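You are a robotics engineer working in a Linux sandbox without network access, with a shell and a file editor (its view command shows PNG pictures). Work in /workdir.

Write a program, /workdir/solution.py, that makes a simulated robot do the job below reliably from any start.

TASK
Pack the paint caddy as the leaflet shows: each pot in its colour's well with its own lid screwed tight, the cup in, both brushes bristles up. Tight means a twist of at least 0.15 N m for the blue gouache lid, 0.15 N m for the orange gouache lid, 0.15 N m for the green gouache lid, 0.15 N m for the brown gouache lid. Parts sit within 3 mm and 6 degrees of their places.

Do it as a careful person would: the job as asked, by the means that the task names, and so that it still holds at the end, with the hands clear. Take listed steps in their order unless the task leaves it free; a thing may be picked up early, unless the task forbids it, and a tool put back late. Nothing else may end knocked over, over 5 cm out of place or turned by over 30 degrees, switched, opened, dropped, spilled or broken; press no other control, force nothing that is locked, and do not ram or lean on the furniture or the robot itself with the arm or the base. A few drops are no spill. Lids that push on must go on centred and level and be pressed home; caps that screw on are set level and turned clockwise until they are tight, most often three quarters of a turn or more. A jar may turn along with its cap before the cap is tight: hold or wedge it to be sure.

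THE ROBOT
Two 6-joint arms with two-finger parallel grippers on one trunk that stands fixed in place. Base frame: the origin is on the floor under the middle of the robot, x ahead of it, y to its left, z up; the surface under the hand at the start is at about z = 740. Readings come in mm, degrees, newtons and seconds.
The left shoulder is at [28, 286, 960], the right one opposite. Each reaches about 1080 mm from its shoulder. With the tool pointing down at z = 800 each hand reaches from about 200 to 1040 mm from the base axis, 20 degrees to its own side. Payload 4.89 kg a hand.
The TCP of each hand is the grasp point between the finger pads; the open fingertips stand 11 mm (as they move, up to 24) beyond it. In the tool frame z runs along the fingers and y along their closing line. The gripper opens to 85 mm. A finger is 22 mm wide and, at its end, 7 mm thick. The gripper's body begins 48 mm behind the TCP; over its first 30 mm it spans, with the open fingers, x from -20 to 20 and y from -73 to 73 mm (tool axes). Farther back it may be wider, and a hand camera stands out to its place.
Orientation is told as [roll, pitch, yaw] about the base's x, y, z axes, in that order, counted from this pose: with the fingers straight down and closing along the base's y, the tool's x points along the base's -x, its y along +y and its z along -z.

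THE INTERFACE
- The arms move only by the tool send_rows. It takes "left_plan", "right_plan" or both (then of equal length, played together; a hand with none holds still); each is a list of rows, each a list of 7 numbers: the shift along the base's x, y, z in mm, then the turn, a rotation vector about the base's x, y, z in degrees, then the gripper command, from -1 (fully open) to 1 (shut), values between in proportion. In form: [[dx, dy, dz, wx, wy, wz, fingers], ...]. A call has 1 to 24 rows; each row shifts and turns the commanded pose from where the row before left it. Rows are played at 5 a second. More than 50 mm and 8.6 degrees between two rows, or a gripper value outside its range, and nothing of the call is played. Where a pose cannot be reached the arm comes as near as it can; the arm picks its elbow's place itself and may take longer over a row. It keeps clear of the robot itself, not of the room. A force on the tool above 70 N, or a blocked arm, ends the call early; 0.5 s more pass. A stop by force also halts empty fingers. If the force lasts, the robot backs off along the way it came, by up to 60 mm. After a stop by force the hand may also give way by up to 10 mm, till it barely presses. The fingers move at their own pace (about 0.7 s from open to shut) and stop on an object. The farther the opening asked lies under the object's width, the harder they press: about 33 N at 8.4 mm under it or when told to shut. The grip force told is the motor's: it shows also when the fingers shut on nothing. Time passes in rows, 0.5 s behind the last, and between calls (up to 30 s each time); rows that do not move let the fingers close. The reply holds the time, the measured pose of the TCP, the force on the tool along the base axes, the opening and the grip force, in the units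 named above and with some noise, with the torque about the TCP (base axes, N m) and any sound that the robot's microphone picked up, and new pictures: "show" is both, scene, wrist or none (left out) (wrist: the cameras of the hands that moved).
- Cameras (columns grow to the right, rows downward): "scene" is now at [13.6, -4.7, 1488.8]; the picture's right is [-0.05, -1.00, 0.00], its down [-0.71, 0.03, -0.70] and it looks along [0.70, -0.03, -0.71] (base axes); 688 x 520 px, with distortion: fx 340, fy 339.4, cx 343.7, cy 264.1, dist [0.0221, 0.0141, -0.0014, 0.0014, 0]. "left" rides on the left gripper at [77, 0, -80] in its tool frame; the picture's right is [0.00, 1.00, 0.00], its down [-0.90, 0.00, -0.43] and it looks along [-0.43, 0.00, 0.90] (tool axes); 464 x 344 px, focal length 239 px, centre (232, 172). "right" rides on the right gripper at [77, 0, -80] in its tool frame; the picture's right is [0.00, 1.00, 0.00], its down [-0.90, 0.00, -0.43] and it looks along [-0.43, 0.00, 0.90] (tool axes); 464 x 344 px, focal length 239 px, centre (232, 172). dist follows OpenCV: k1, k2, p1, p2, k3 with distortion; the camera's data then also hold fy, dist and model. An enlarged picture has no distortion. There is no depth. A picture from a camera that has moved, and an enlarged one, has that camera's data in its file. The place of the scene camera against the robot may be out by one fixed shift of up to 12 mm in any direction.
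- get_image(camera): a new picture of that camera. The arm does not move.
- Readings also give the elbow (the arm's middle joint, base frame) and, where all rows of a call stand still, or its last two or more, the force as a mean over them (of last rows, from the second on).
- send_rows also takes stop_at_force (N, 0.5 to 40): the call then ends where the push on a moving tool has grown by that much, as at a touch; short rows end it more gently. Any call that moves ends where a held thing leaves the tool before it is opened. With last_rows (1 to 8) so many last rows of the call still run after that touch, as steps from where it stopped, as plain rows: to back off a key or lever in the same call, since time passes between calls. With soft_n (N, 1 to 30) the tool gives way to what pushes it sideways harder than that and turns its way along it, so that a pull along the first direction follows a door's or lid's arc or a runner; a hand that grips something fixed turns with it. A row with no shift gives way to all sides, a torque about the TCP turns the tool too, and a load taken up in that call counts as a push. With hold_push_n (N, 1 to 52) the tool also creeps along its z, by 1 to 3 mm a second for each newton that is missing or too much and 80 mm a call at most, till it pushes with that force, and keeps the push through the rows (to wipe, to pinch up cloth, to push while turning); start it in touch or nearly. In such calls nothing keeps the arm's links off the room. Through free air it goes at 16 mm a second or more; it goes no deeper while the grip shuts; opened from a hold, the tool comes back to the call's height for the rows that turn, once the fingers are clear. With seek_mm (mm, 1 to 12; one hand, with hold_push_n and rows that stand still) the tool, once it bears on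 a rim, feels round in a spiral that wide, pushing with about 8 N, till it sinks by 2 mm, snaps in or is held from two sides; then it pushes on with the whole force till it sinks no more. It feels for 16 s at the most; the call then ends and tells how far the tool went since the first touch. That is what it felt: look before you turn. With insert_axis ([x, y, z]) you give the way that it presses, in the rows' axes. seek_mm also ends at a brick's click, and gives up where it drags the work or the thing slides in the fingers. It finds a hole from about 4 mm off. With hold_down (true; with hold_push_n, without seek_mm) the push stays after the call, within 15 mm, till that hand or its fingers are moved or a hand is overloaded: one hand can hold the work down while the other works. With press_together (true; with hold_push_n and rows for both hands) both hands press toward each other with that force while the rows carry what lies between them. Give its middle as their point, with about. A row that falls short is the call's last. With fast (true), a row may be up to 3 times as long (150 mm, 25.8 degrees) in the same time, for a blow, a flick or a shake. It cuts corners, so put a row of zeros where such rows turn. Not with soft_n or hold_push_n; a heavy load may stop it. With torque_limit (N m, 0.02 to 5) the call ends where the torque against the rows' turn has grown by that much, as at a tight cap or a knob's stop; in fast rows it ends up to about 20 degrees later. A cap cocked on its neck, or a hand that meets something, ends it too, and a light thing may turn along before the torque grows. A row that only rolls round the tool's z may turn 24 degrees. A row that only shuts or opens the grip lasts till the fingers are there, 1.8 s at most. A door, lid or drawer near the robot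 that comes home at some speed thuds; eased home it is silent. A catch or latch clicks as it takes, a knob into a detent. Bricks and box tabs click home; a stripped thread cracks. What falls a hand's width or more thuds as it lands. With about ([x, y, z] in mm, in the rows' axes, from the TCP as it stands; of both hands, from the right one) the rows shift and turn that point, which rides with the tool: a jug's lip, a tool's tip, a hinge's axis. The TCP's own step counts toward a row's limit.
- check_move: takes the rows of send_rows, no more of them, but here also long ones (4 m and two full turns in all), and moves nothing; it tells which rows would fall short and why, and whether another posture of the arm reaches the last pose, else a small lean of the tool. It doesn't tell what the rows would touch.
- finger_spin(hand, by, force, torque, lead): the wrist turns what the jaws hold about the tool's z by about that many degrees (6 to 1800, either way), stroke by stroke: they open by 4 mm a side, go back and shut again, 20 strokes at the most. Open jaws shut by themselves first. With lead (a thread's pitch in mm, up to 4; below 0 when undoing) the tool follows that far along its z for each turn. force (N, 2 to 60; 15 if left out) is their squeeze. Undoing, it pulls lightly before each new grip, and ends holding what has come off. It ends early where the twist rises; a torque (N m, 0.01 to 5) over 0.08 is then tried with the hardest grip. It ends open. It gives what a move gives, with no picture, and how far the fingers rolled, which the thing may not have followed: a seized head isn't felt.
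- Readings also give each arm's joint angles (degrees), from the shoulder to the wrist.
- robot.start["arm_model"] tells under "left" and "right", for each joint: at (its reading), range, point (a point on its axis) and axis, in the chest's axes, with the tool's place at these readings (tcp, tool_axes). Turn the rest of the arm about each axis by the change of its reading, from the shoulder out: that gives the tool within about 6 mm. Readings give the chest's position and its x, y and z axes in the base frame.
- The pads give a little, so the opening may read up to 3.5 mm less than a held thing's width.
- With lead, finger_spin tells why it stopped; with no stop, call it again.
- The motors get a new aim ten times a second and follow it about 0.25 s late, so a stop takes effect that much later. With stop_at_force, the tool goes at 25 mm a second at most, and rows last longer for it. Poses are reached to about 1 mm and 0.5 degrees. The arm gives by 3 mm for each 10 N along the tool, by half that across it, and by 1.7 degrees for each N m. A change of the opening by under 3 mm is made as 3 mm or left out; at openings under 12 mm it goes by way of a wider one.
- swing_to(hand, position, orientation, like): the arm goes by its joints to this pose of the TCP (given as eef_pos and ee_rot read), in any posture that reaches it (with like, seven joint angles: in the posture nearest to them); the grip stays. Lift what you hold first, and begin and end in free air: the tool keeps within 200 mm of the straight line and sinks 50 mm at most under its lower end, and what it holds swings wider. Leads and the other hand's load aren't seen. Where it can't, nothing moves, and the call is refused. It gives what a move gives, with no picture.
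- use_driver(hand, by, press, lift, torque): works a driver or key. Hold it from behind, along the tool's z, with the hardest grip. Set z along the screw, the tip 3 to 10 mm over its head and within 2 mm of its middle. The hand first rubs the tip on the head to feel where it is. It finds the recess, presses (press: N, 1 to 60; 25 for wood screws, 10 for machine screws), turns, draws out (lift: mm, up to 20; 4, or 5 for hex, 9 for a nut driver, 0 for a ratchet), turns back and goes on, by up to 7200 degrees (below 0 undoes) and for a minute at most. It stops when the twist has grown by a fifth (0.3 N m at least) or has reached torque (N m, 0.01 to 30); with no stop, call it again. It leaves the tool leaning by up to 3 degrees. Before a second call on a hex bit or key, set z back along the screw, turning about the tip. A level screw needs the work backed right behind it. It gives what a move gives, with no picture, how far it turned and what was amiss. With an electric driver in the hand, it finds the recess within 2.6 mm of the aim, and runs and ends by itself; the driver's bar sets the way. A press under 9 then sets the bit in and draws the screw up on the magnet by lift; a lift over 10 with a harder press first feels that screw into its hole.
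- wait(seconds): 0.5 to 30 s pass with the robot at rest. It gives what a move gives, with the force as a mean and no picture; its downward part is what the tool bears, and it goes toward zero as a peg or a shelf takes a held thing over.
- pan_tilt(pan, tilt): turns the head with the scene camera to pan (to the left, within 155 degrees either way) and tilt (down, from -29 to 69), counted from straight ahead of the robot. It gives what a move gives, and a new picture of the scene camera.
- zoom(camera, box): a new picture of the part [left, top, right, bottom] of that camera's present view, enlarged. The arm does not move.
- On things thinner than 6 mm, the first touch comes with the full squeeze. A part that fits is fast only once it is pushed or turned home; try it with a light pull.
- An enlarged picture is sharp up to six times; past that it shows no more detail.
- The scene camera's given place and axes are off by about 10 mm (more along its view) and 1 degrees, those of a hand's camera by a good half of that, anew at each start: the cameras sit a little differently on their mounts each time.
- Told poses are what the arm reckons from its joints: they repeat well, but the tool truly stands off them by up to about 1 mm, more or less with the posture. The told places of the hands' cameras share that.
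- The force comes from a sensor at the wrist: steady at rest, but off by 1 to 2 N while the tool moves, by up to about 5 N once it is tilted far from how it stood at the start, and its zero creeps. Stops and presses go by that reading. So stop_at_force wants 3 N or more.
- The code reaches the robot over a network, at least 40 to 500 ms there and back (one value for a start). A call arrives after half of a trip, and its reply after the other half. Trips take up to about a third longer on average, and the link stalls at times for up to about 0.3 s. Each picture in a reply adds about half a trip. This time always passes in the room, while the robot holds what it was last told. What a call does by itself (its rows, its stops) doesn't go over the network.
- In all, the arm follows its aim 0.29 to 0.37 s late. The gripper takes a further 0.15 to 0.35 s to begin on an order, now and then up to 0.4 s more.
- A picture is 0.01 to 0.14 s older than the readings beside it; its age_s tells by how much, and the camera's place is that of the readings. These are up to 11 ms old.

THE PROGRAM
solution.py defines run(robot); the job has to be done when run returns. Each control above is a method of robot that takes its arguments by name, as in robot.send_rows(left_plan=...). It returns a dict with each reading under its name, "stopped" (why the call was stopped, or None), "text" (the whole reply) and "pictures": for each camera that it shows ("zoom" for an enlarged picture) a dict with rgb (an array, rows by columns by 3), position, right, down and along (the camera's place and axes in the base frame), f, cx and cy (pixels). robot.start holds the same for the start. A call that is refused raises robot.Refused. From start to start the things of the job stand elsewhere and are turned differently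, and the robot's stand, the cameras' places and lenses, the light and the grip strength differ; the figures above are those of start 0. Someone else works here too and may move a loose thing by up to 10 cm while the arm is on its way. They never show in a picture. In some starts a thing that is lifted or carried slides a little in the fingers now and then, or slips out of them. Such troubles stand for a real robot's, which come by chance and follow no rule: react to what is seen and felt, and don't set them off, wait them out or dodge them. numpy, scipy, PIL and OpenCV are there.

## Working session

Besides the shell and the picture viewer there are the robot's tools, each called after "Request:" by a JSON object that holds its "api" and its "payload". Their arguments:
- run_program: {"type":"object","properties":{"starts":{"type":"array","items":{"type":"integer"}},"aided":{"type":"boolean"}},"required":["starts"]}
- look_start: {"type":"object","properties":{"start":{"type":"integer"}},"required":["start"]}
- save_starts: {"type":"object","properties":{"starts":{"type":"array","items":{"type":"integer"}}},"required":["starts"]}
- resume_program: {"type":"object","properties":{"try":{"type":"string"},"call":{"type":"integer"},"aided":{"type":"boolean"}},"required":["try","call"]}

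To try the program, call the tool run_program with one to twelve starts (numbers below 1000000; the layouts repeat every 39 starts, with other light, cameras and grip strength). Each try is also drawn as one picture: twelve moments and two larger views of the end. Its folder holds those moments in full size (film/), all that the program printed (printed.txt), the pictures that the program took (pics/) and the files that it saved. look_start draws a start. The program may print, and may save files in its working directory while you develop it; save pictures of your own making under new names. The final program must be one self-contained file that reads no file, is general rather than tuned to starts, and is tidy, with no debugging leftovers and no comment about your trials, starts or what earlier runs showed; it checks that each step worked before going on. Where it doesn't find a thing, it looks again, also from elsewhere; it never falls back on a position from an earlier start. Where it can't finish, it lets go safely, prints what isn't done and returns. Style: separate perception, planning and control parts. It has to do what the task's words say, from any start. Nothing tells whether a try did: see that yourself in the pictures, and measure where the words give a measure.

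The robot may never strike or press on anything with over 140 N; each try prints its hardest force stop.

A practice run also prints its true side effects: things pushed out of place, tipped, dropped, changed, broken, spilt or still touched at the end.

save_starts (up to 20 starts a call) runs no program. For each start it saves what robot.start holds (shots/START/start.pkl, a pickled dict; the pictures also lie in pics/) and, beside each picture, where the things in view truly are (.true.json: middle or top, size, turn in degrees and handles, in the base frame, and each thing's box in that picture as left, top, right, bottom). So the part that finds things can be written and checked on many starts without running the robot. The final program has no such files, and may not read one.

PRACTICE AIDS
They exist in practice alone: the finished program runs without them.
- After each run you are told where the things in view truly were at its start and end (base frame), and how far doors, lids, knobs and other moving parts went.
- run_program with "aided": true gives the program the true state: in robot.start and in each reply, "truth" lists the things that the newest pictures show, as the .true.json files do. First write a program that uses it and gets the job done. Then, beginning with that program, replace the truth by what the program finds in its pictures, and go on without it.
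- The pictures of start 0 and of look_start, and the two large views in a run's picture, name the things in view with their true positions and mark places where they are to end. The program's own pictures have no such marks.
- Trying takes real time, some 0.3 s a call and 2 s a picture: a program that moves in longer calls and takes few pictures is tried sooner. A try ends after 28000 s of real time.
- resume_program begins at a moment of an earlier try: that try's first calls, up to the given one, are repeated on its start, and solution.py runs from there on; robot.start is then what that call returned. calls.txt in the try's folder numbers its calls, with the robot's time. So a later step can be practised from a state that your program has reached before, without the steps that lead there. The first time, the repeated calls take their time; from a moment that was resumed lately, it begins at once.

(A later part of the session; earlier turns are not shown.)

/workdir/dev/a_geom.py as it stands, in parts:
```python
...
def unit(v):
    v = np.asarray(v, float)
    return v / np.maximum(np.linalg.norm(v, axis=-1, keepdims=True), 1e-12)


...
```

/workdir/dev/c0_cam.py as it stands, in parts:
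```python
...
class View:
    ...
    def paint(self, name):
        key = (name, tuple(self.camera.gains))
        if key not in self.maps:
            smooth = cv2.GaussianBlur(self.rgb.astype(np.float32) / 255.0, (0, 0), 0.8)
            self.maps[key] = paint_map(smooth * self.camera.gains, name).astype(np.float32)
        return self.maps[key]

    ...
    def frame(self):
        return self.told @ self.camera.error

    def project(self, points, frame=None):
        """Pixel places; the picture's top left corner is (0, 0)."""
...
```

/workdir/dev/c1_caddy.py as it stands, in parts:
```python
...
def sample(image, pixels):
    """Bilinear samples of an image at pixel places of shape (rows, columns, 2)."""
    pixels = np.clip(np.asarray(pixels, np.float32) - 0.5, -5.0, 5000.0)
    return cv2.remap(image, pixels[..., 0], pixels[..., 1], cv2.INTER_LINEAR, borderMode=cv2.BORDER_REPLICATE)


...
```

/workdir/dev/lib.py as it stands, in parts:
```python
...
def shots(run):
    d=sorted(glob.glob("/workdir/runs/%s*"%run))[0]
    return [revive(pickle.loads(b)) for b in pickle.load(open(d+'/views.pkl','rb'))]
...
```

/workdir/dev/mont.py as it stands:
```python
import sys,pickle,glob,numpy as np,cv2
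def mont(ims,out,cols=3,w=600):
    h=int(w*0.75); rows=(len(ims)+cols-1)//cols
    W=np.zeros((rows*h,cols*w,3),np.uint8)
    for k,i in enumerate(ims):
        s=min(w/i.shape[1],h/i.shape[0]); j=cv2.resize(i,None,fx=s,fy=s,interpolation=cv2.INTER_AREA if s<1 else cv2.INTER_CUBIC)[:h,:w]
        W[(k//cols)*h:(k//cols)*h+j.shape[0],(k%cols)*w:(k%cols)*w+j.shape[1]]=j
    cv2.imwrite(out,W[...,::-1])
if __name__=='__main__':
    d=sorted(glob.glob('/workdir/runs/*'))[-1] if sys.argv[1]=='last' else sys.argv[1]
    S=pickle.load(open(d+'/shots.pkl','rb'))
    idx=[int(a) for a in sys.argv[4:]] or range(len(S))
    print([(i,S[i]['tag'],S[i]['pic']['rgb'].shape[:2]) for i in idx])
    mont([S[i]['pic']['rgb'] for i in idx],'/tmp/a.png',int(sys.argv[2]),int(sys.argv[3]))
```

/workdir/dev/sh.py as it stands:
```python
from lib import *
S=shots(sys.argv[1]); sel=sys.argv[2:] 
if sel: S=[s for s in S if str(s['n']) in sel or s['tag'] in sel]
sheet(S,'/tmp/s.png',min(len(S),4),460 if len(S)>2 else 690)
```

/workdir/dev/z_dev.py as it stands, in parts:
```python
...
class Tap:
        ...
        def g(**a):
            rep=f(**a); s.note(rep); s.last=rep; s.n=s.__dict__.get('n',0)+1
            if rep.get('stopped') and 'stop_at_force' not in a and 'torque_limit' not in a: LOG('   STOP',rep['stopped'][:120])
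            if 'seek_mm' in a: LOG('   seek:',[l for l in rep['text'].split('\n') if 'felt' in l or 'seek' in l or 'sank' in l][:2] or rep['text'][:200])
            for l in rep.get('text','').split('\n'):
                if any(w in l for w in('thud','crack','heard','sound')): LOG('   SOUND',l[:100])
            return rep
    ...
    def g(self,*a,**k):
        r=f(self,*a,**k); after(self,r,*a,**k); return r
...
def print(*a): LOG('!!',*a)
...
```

```bash
cd /workdir/dev; python3 lg.py 015
```

```text
== 015_start11  391  760 !! Not done: thick brush | grip 40 turns 541+12 539+6 538+14 552+16
 52 79 is_at brown pot r [ 0.3 0.9 -1. 3.4 0. ] score 0.60
 81 131 held [-1.3 1.4 3.9 0.4 0. ] slip [-1.4 1. -0.3 0.3]
 83 136 lower short 14.4 F [-0.4 0.1 -0.8]
 84 145 seek: clock: 145.0
 88 150 is_at orange pot l None score 0.13
 90 155 is_at orange pot s None score 0.18
 92 159 is_at orange pot l None score 0.19
 95 167 is_at orange pot r [ 7.7 0.7 -2.9 4. 0. ] score 0.30
 325 691 is_at thick brush r [ 1.8 2. -0.7 4.1 0. ] score 0.88
 348 728 is_at green lid s [-0.5 0.7 0.5 4.1 0. ] score 0.71
 349 728 is_at orange lid s [ 0.1 0.2 -0.2 5.2 0. ] score 0.67
 350 728 is_at thick brush s None score 0.24
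 352 734 is_at thick brush l None score 0.21
 355 742 is_at thick brush r None score 0.23
 361 746 survey ['thick brush'] missing ['thick brush']
 363 751 !! Trouble: no grasp on the thick brush
 368 760 survey ['thick brush'] missing ['thick brush']
 368 760 !! Trouble: no grasp on the thick brush
 372 760 survey ['thick brush'] missing ['thick brush']
 372 760 !! Trouble: no grasp on the thick brush
 376 760 survey ['thick brush'] missing ['thick brush']
 376 760 !! Trouble: no grasp on the thick brush
 380 760 survey ['thick brush'] missing ['thick brush']
 380 760 !! Trouble: no grasp on the thick brush
 384 760 survey ['thick brush'] missing ['thick brush']
 384 760 !! Trouble: no grasp on the thick brush
 389 760 is_at green lid s [-0.6 0.7 0.6 3.9 0. ] score 0.71
 390 760 is_at orange lid s [ 0. 0.2 -0. 4.9 0. ] score 0.66
 391 760 !! Not done: thick brush
== 015_start2  538 1073 !! The caddy is packed. | grip 40 turns 539+12 529+16 584+69+14 544+11
 43 59 !! Trouble: the brown pot can't be set down as it is held
 108 183 STOP stopped in row 16 (left hand): the held thing left the tool; the commanded pose is now the measured one
 108 183 !! Trouble: the left hand did not arrive: stopped in row 16 (left hand): the held thing left the tool; the commanded pose is now the measured one
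 115 190 survey ['orange pot'] missing ['orange pot']
 119 199 look orange pot r [-14.2 -0.3 9.2 0. 24. ]
 121 202 look orange pot r [-15.7 -2.1 9.2 0. 24. ]
 127 212 held [-16.4 -7.3 -5.2 0.2 25. ] slip [ -2.8 -1.4 -14.1 0.2]
 129 217 lower short 12.0 F [0.4 0.3 1.3]
 130 234 seek: clock: 233.8
 131 235 insert False [ 0.8 0.8 10.9]
 134 239 held None slip 
 136 244 lower short 10.9 F [ 0.4 -0.5 1.5]
 137 261 seek: clock: 260.9
 138 262 insert False [-2.6 0.6 9.2]
 141 265 held None slip 
 143 270 lower short 9.5 F [0.1 0.8 1.7]
 144 288 seek: clock: 287.7
 145 289 insert False [ 3. -1.6 9.3]
 148 292 held None slip 
 150 297 lower short 9.3 F [ 0.8 -0.3 1.9]
 151 314 seek: clock: 314.2
 152 315 insert False [2.8 0.4 8.9]
 153 317 !! Trouble: the orange pot does not go in
 155 320 held None slip 
 157 325 lower short -4.5 F [-0.2 -0.3 1. ]
 165 332 survey ['orange pot'] missing []
 190 380 !! Trouble: the fingers missed the orange pot
 196 384 survey ['orange pot'] missing []
 295 576 is_at blue lid l [-1.5 -0.4 0.4 7. 0. ] score 0.63
 337 668 is_at orange lid r [ 1.3 -0.8 2.4 3.6 0. ] score 0.54
 383 775 is_at green lid r [ 0.8 -0.1 1.1 3.8 0. ] score 0.41
 435 887 STOP stopped in row 4 (right hand): the held thing left the tool; the commanded pose is now the measured one
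 435 887 SOUND heard: thud
 435 887 !! Trouble: the right hand did not arrive: stopped in row 4 (right hand): the held thing left the tool; the commanded pose is now the measured one
 442 896 survey ['thick brush'] missing []
 457 928 is_at thick brush l [ 2.8 -1.3 -3.5 3.4 0. ] score 0.70
 464 941 look thin brush r [-3.3 1. -0.1 90. 90. ]
 468 948 !! Trouble: the thin brush can't be set down as it is held
 478 962 survey ['thin brush'] missing []
 488 986 held [-1.8 0.3 -2.8 89.6 90. ] slip [-0.7 0.1 -0.3 0.3]
 501 1012 !! Trouble: no clear way for the right hand
 511 1026 survey ['thin brush'] missing []
 521 1048 held None slip 
 529 1061 is_at blue lid s [-1.6 -0.5 -0. 4.9 0. ] score 0.69
 532 1061 is_at green lid s [ 0.2 0.1 -0.9 3.4 0. ] score 0.64
 535 1061 is_at thin brush s None score 0.23
 537 1068 is_at thin brush l [ 2.5 -0.2 1. 0.2 0. ] score 0.35
== 015_start4  585 1083 !! Not done: thin brush | grip 42 turns 562+11 542+14 562+20 528+17
 313 635 look thick brush l [ 2.5 0.1 -0. 90. 90. ]
 320 650 held [ 0.3 -0.7 -0.3 0.2 0. ] slip [-0.4 -0.2 2.8 0. ]
 325 660 is_at thick brush l [ 1.1 -1.3 -3.3 2.7 0. ] score 0.74
 335 678 !! Trouble: the thin brush can't be set down as it is held
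 344 689 survey ['thin brush'] missing []
 366 735 held None slip 
 371 745 is_at thin brush r None score 0.26
 373 749 is_at thin brush s None score 0.24
 375 754 is_at thin brush l None score 0.23
 381 765 is_at blue lid s [-0.8 0.1 0.4 4.3 0. ] score 0.58
 384 765 is_at green lid s [-1.8 1.1 0.7 3.1 0. ] score 0.68
 385 765 is_at orange lid s [-1.5 0. 0.5 3.9 0. ] score 0.62
 387 765 is_at thin brush s None score 0.25
 389 772 is_at thin brush l None score 0.22
 392 780 is_at thin brush r None score 0.28
 396 784 survey ['thin brush'] missing ['thin brush']
 414 813 look thin brush r None
 414 813 !! Trouble: the thin brush is not where it was
 418 818 survey ['thin brush'] missing ['thin brush']
 444 866 look thin brush r None
 450 876 !! Trouble: the fingers missed the thin brush
 454 881 survey ['thin brush'] missing ['thin brush']
 497 952 !! Trouble: the thin brush is nowhere to be seen
 501 954 survey ['thin brush'] missing ['thin brush']
 527 1002 look thin brush r None
 530 1006 !! Trouble: the fingers met something on their way to the thin brush
 534 1010 survey ['thin brush'] missing ['thin brush']
 577 1080 !! Trouble: the thin brush is nowhere to be seen
 580 1083 is_at blue lid s [-1.3 0.1 0.1 4. 0. ] score 0.59
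 581 1083 is_at brown lid s [-0.9 -0.1 -0.6 3.8 0. ] score 0.69
 584 1083 is_at orange lid s [-0.7 -0. 0.1 3.5 0. ] score 0.60
 585 1083 !! Not done: thin brush
== 015_start5  749 1327 !! Not done: thick brush, thin brush | grip 36 turns 545+31 536+16 559+30 553+70+3
 46 67 !! Trouble: the fingers missed the brown pot
 53 70 survey ['brown pot'] missing []
 191 358 is_at blue lid r [ 1.7 -1.2 2.3 3.1 0. ] score 0.62
 326 677 STOP stopped in row 24 (right hand): the held thing left the tool; the commanded pose is now the measured one
 326 677 !! Trouble: the right hand did not arrive: stopped in row 24 (right hand): the held thing left the tool; the commanded pose is now the measured one
 333 686 survey ['thick brush'] missing []
 348 719 is_at thick brush l [ 1.7 0.5 -3.4 2.1 0. ] score 0.74
 374 772 held None slip 
 379 782 is_at thin brush r [ 0.2 0.4 -3. 0.9 0. ] score 0.35
 382 785 is_at blue lid s [ 0.6 0.1 -0.8 4.8 0. ] score 0.58
 383 785 is_at brown lid s [-1.2 0.2 -0.3 3.6 0. ] score 0.66
 385 785 is_at green lid s [-1.4 0.8 0.2 4.3 0. ] score 0.65
 386 785 is_at orange lid s [-1.7 0.1 0.6 4.2 0. ] score 0.67
 387 785 is_at thick brush s None score 0.28
 389 792 is_at thick brush l None score 0.22
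 392 800 is_at thick brush r None score 0.23
 394 803 is_at thin brush s None score 0.18
 396 808 is_at thin brush l None score 0.22
 399 817 is_at thin brush r None score 0.26
 404 820 survey ['thick brush', 'thin brush'] missing ['thick brush', 'thin brush']
 447 890 !! Trouble: the thin brush is nowhere to be seen
 452 892 survey ['thick brush', 'thin brush'] missing ['thin brush'] ('thick brush', [31.0, -4.0, -36.0, 90.0, 0.0])
 453 899 !! Trouble: the right hand did not arrive: None
 454 900 STOP stopped in row 3 (right hand): the held thing left the tool; the commanded pose is now the measured one
 463 906 survey ['thick brush', 'thin brush'] missing ['thin brush'] ('thick brush', [33.0, -4.0, -36.0, 90.0, 0.0])
 465 913 look thick brush r [2.9 1. 0. 0. 0. ]
 466 916 STOP stopped in row 3 (right hand): the held thing left the tool; the commanded pose is now the measured one
 466 916 !! Trouble: the right hand did not arrive: stopped in row 3 (right hand): the held thing left the tool; the commanded pose is now the measured one
 471 919 survey ['thick brush', 'thin brush'] missing ['thick brush', 'thin brush']
 514 988 !! Trouble: the thin brush is nowhere to be seen
 519 991 survey ['thick brush', 'thin brush'] missing ['thick brush', 'thin brush']
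 562 1060 !! Trouble: the thin brush is nowhere to be seen
 567 1062 survey ['thick brush', 'thin brush'] missing ['thick brush', 'thin brush']
 569 1068 look thick brush r None
 569 1068 !! Trouble: the thick brush is not where it was
 577 1072 survey ['thick brush', 'thin brush'] missing ['thin brush'] ('thick brush', [29.0, -3.0, -36.0, 90.0, 0.0])
 579 1079 look thick brush r [3. 0.8 0. 0. 4. ]
 581 1082 look thick brush r None
 581 1082 !! Trouble: the thick brush is not where it was
 589 1087 survey ['thick brush', 'thin brush'] missing ['thick brush', 'thin brush']
 632 1156 !! Trouble: the thin brush is nowhere to be seen
 637 1159 survey ['thick brush', 'thin brush'] missing ['thick brush', 'thin brush']
 680 1228 !! Trouble: the thin brush is nowhere to be seen
 685 1231 survey ['thick brush', 'thin brush'] missing ['thick brush', 'thin brush']
 690 1247 look thick brush r None
 690 1247 !! Trouble: the thick brush is not where it was
 699 1254 survey ['thick brush', 'thin brush'] missing ['thin brush'] ('thick brush', [34.0, -3.0, -36.0, 90.0, 1.0])
 742 1324 !! Trouble: the thin brush is nowhere to be seen
 745 1327 is_at blue lid s [ 0.4 -0.2 -1.1 5.1 0. ] score 0.58
 746 1327 is_at brown lid s [-1.1 0.2 -0.2 3.2 0. ] score 0.70
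 748 1327 is_at green lid s [-0.5 0.1 -0.1 4.5 0. ] score 0.64
 749 1327 is_at orange lid s [-0.9 0.1 0.3 4.2 0. ] score 0.67
 749 1327 !! Not done: thick brush, thin brush
```

```bash
cd /workdir/dev; sed -n 1,12p ../runs/015_start5/log.txt | cut -c1-150; grep -n "twist" ../runs/015_start5/log.txt | tail -6;  grep -n "twist" ../runs/015_start2/log.txt | sed -n 7,14p; awk '$1>=104 && $1<=196' ../runs/015_start2/log.txt | grep -v "seek\|lower\|insert\|held N" | cut -c1-130; sed -i 's/glob.glob(.\/workdir\/runs\/%s\*.%run)\[0\]/sorted(glob.glob("\/workdir\/runs\/%s*"%run))[0]/' lib.py; python3 sh.py 015_start2 119 127 134 155 457 521 535 537
```

```text
  26   40 caddy [788.9 -76.3] -96.38
  38   40 survey all missing []
  40   55 look brown pot l [-0.8 -0.1  0.1  0.   0. ]
  46   67 !! Trouble: the fingers missed the brown pot
  53   70 survey ['brown pot'] missing []
  55   77 look brown pot l [-0.5  0.   0.1  0.   0. ]
  59   85 picked brown pot w 41.7 f 36 lean 0
  61   89 held [-0.6 -0.1 -0.6  1.1  0. ] slip [ 0.2  0.3 -0.2  1.1]
  61   89 socket [-0.5  0.1 -0. ]
  63   95 lower short 0.2 F [ 0.5 -0.1  0.9]
  63   95 insert True [0.6 0.5 0.2]
  66   99 is_at brown pot l [-0.9 -0.1  0.5  0.6  0. ] score 0.57
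69: 246  501 twist 279/280 push 10 True z 802.8 [ 0.  -0.1  1.2] T 0.00
70: 252  519 twist 30/70 push 18 True z 806.1 [-0.3 -0.7  2.1] T -0.01
79: 280  572 twist 280/280 push 10 False z 803.8 [ 1.5 -3.9  7.4] T 0.02
80: 288  598 twist 273/280 push 10 True z 802.1 [ 0.1 -0.1  0.2] T -0.01
81: 294  618 twist 70/70 push 18 False z 806.0 [-1.1  0.1 14.2] T 0.10
82: 296  621 twist 3/70 push 21 True z 805.8 [-1.5 -1.4  0.8] T -0.03
113: 269  530 twist 59/80 push 10 True z 800.9 [-1.  -0.1  0.2] T 0.02
114: 274  540 twist 12/70 push 20 True z 804.2 [-1.  -1.2  2. ] T 0.03
123: 301  592 twist 280/280 push 10 False z 803.6 [ 1.8 -0.4  9.6] T 0.04
124: 309  616 twist 249/280 push 10 True z 801.4 [1.  0.7 1.6] T -0.01
125: 315  632 twist 16/70 push 20 True z 805.8 [-0.5 -0.1  3.2] T -0.04
134: 343  686 twist 280/280 push 10 False z 803.9 [-0.5  4.8 10.2] T 0.06
135: 351  711 twist 280/280 push 10 False z 800.7 [-3.6  0.6 10.1] T 0.09
136: 358  729 twist 24/280 push 10 True z 804.3 [0.2 1.1 0.7] T 0.04
 107  179 picked orange pot w 42.0 f 41 lean 8
 108  183    STOP stopped in row 16 (left hand): the held thing left the tool; the commanded pose is now the measured one
 108  183 !! Trouble: the left hand did not arrive: stopped in row 16 (left hand): the held thing left the tool; the commanded pos
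 115  190 survey ['orange pot'] missing ['orange pot']
 119  199 look orange pot r [-14.2  -0.3   9.2   0.   24. ]
 121  202 look orange pot r [-15.7  -2.1   9.2   0.   24. ]
 125  210 picked orange pot w 42.5 f 41 lean 0
 127  212 held [-16.4  -7.3  -5.2   0.2  25. ] slip [ -2.8  -1.4 -14.1   0.2]
 127  212 socket [-0.7 -0.4  0. ]
 134  239 socket [-0.5  0.3  0.1]
 141  265 socket [-0.8  0.1  0.1]
 148  292 socket [-0.7  0.4 -0.1]
 153  317 !! Trouble: the orange pot does not go in
 165  332 survey ['orange pot'] missing []
 167  339 look green pot r [-0.5 -0.3  0.1  0.   0. ]
 171  347 picked green pot w 41.5 f 40 lean 0
 173  351 held [ 0.7  0.1 -1.1  2.   0. ] slip [ 1.  -0.  -1.4  1.8]
 173  351 socket [-0.8 -0.5  0. ]
 178  360 is_at green pot r [-0.4 -0.  -0.4  0.7  0. ] score 0.59
 184  369 look orange pot r [-0.9 -0.2  0.3  0.   0. ]
 190  380 !! Trouble: the fingers missed the orange pot
 196  384 survey ['orange pot'] missing []
```

View /tmp/s.png

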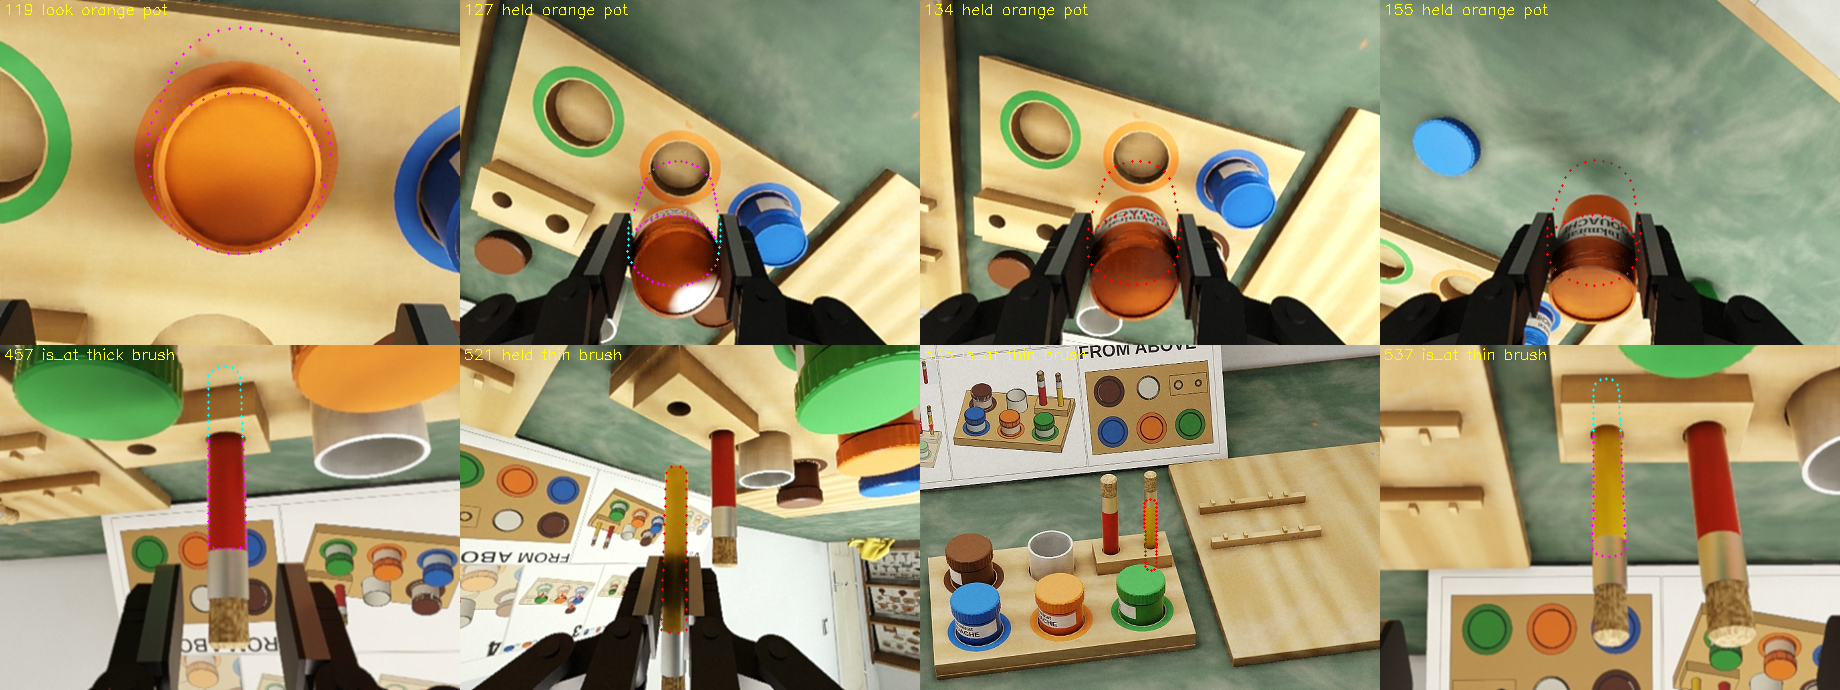

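```bash
cd /workdir/dev; awk '$1>=74 && $1<=104' ../runs/015_start11/log.txt | cut -c1-130; grep -n "socket" ../runs/015_start5/log.txt | tail -3; sed -n '/^ *45[1-9]\|^ *46[0-7]/p' ../runs/015_start5/calls.txt | cut -c1-200 | head -8
cat > t21.py <<'E'
from lib import *
import glob
# brush ends and hues against truth
for d in sorted(glob.glob('/workdir/runs/015*')):
  for s in shots(d.split('/')[-1]):
    t=s.get('thing')
    if not t or t.shape.kind!='brush' or s['tag']=='held' and t.tilt<45: continue
    q=s['T'][t.name]; v=s['view']
    if np.linalg.norm(t.centre-q['centre'])>6: continue
    e=s['seen'] or t
    c=np.array(q['centre']); c=e.centre+((c-e.centre)@e.axis)*e.axis
    to=unit(v.frame[:3,3]-c); side=unit(to-(to@e.axis)*e.axis)
    hs=np.arange(-70,40,.25); px=v.project(c+hs[:,None]*e.axis+side*t.shape.radius)[None]
    hsv=cv2.cvtColor(sample(cv2.GaussianBlur(v.rgb,(0,0),.8).astype(np.float32)/255*v.camera.gains,px),cv2.COLOR_RGB2HSV)[0]
    sat=hsv[:,1]; m=(hs>8)&(hs<28); g=np.abs(np.gradient(ndimage.gaussian_filter1d(sat,2)))
    mid=(hs>-25)&(hs<-15)
    print(d[-6:],s['n'],s['tag'],v.camera.name[0],t.name[:5],'tilt %.0f head %.1f'%(t.tilt,hs[m][np.argmax(g[m])]),'hsv',np.median(hsv[mid],0),'paint %.2f'%sample(v.paint(t.colour),px)[0][mid].mean())
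E
python3 t21.py | awk 'NR%2==0' | head -40
```

```text
  75  120 look orange pot l [ 0.1  1.1 -0.   0.   0. ]
  79  128 picked orange pot w 41.2 f 40 lean 0
  81  131 held [-1.3  1.4  3.9  0.4  0. ] slip [-1.4  1.  -0.3  0.3]
  81  131 socket [-0.9  0.1  0.1]
  83  136 lower short 14.4 F [-0.4  0.1 -0.8]
  84  145    seek: clock: 145.0
  85  146 insert True [-8.2  3.7  3.7]
  88  150 is_at orange pot l None score 0.13
  90  155 is_at orange pot s None score 0.18
  92  159 is_at orange pot l None score 0.19
  95  167 is_at orange pot r [ 7.7  0.7 -2.9  4.   0. ] score 0.30
 101  176 look green pot l [-0.1  1.   0.1  0.   0. ]
86: 310  644 socket [-0.7 -0.4 -0. ]
98: 343  709 socket [ 0.  -0.6 -0.4]
109: 374  772 socket [ 0.1 -0.2 -0.5]
451 893.0 s zoom
452 893.1 s zoom
453 899.0 s send_rows
454 900.4 s send_rows
455 902.3 s send_rows
456 905.5 s send_rows
457 905.6 s zoom
458 905.9 s zoom
tart11 325 is_at r thick tilt 0 head 21.5 hsv [7.4  0.93 0.48] paint 1.00
tart11 342 is_at r thin  tilt 0 head 21.8 hsv [37.94  0.96  0.56] paint 0.00
tart11 352 is_at l thick tilt 0 head 20.0 hsv [12.52  0.88  0.38] paint 0.12
tart11 357 is_at s thin  tilt 0 head 20.5 hsv [39.25  0.95  0.64] paint 0.00
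start2 429 look r thick tilt 90 head 21.8 hsv [4.83 0.72 0.86] paint 1.00
start2 457 is_at l thick tilt 0 head 20.8 hsv [7.92 0.91 0.51] paint 1.00
start2 481 look r thin  tilt 90 head 22.2 hsv [58.45  0.88  1.  ] paint 1.00
start2 497 look r thin  tilt 90 head 21.0 hsv [55.87  0.67  1.  ] paint 1.00
start2 526 is_at r thin  tilt 0 head 21.2 hsv [39.8   0.96  0.64] paint 0.00
start2 535 is_at s thin  tilt 0 head 21.2 hsv [38.63  0.97  0.6 ] paint 0.00
start4 297 look r thick tilt 90 head 22.0 hsv [3.62 0.48 0.79] paint 1.00
start4 313 look l thick tilt 90 head 22.5 hsv [4.96 0.77 0.89] paint 1.00
start4 331 look r thin  tilt 90 head 22.0 hsv [51.53  0.6   0.84] paint 1.00
start4 353 held r thin  tilt 90 head 21.8 hsv [51.96  0.64  0.84] paint 0.82
start4 371 is_at r thin  tilt 0 head 21.5 hsv [38.44  0.97  0.57] paint 0.00
start4 375 is_at l thin  tilt 0 head 20.8 hsv [37.17  0.93  0.59] paint 0.00
start4 386 is_at s thick tilt 0 head 21.8 hsv [8.09 0.92 0.44] paint 1.00
start4 389 is_at l thin  tilt 0 head 21.0 hsv [36.38  0.92  0.55] paint 0.00
start4 585 is_at s thick tilt 0 head 21.0 hsv [8.   0.92 0.44] paint 1.00
start5 336 look l thick tilt 90 head 22.0 hsv [4.91 0.78 0.79] paint 1.00
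start5 354 look r thin  tilt 90 head 21.8 hsv [52.7   0.57  0.87] paint 0.94
start5 367 look r thin  tilt 90 head 21.0 hsv [55.15  0.83  0.88] paint 1.00
start5 387 is_at s thick tilt 0 head 21.5 hsv [7.67 0.92 0.47] paint 1.00
start5 392 is_at r thick tilt 0 head 21.2 hsv [10.19  0.89  0.36] paint 0.60
start5 396 is_at l thin  tilt 0 head 21.5 hsv [35.8   0.95  0.48] paint 0.00
start5 569 look r thick tilt 0 head 20.8 hsv [19.08  0.83  0.54] paint 0.00
```

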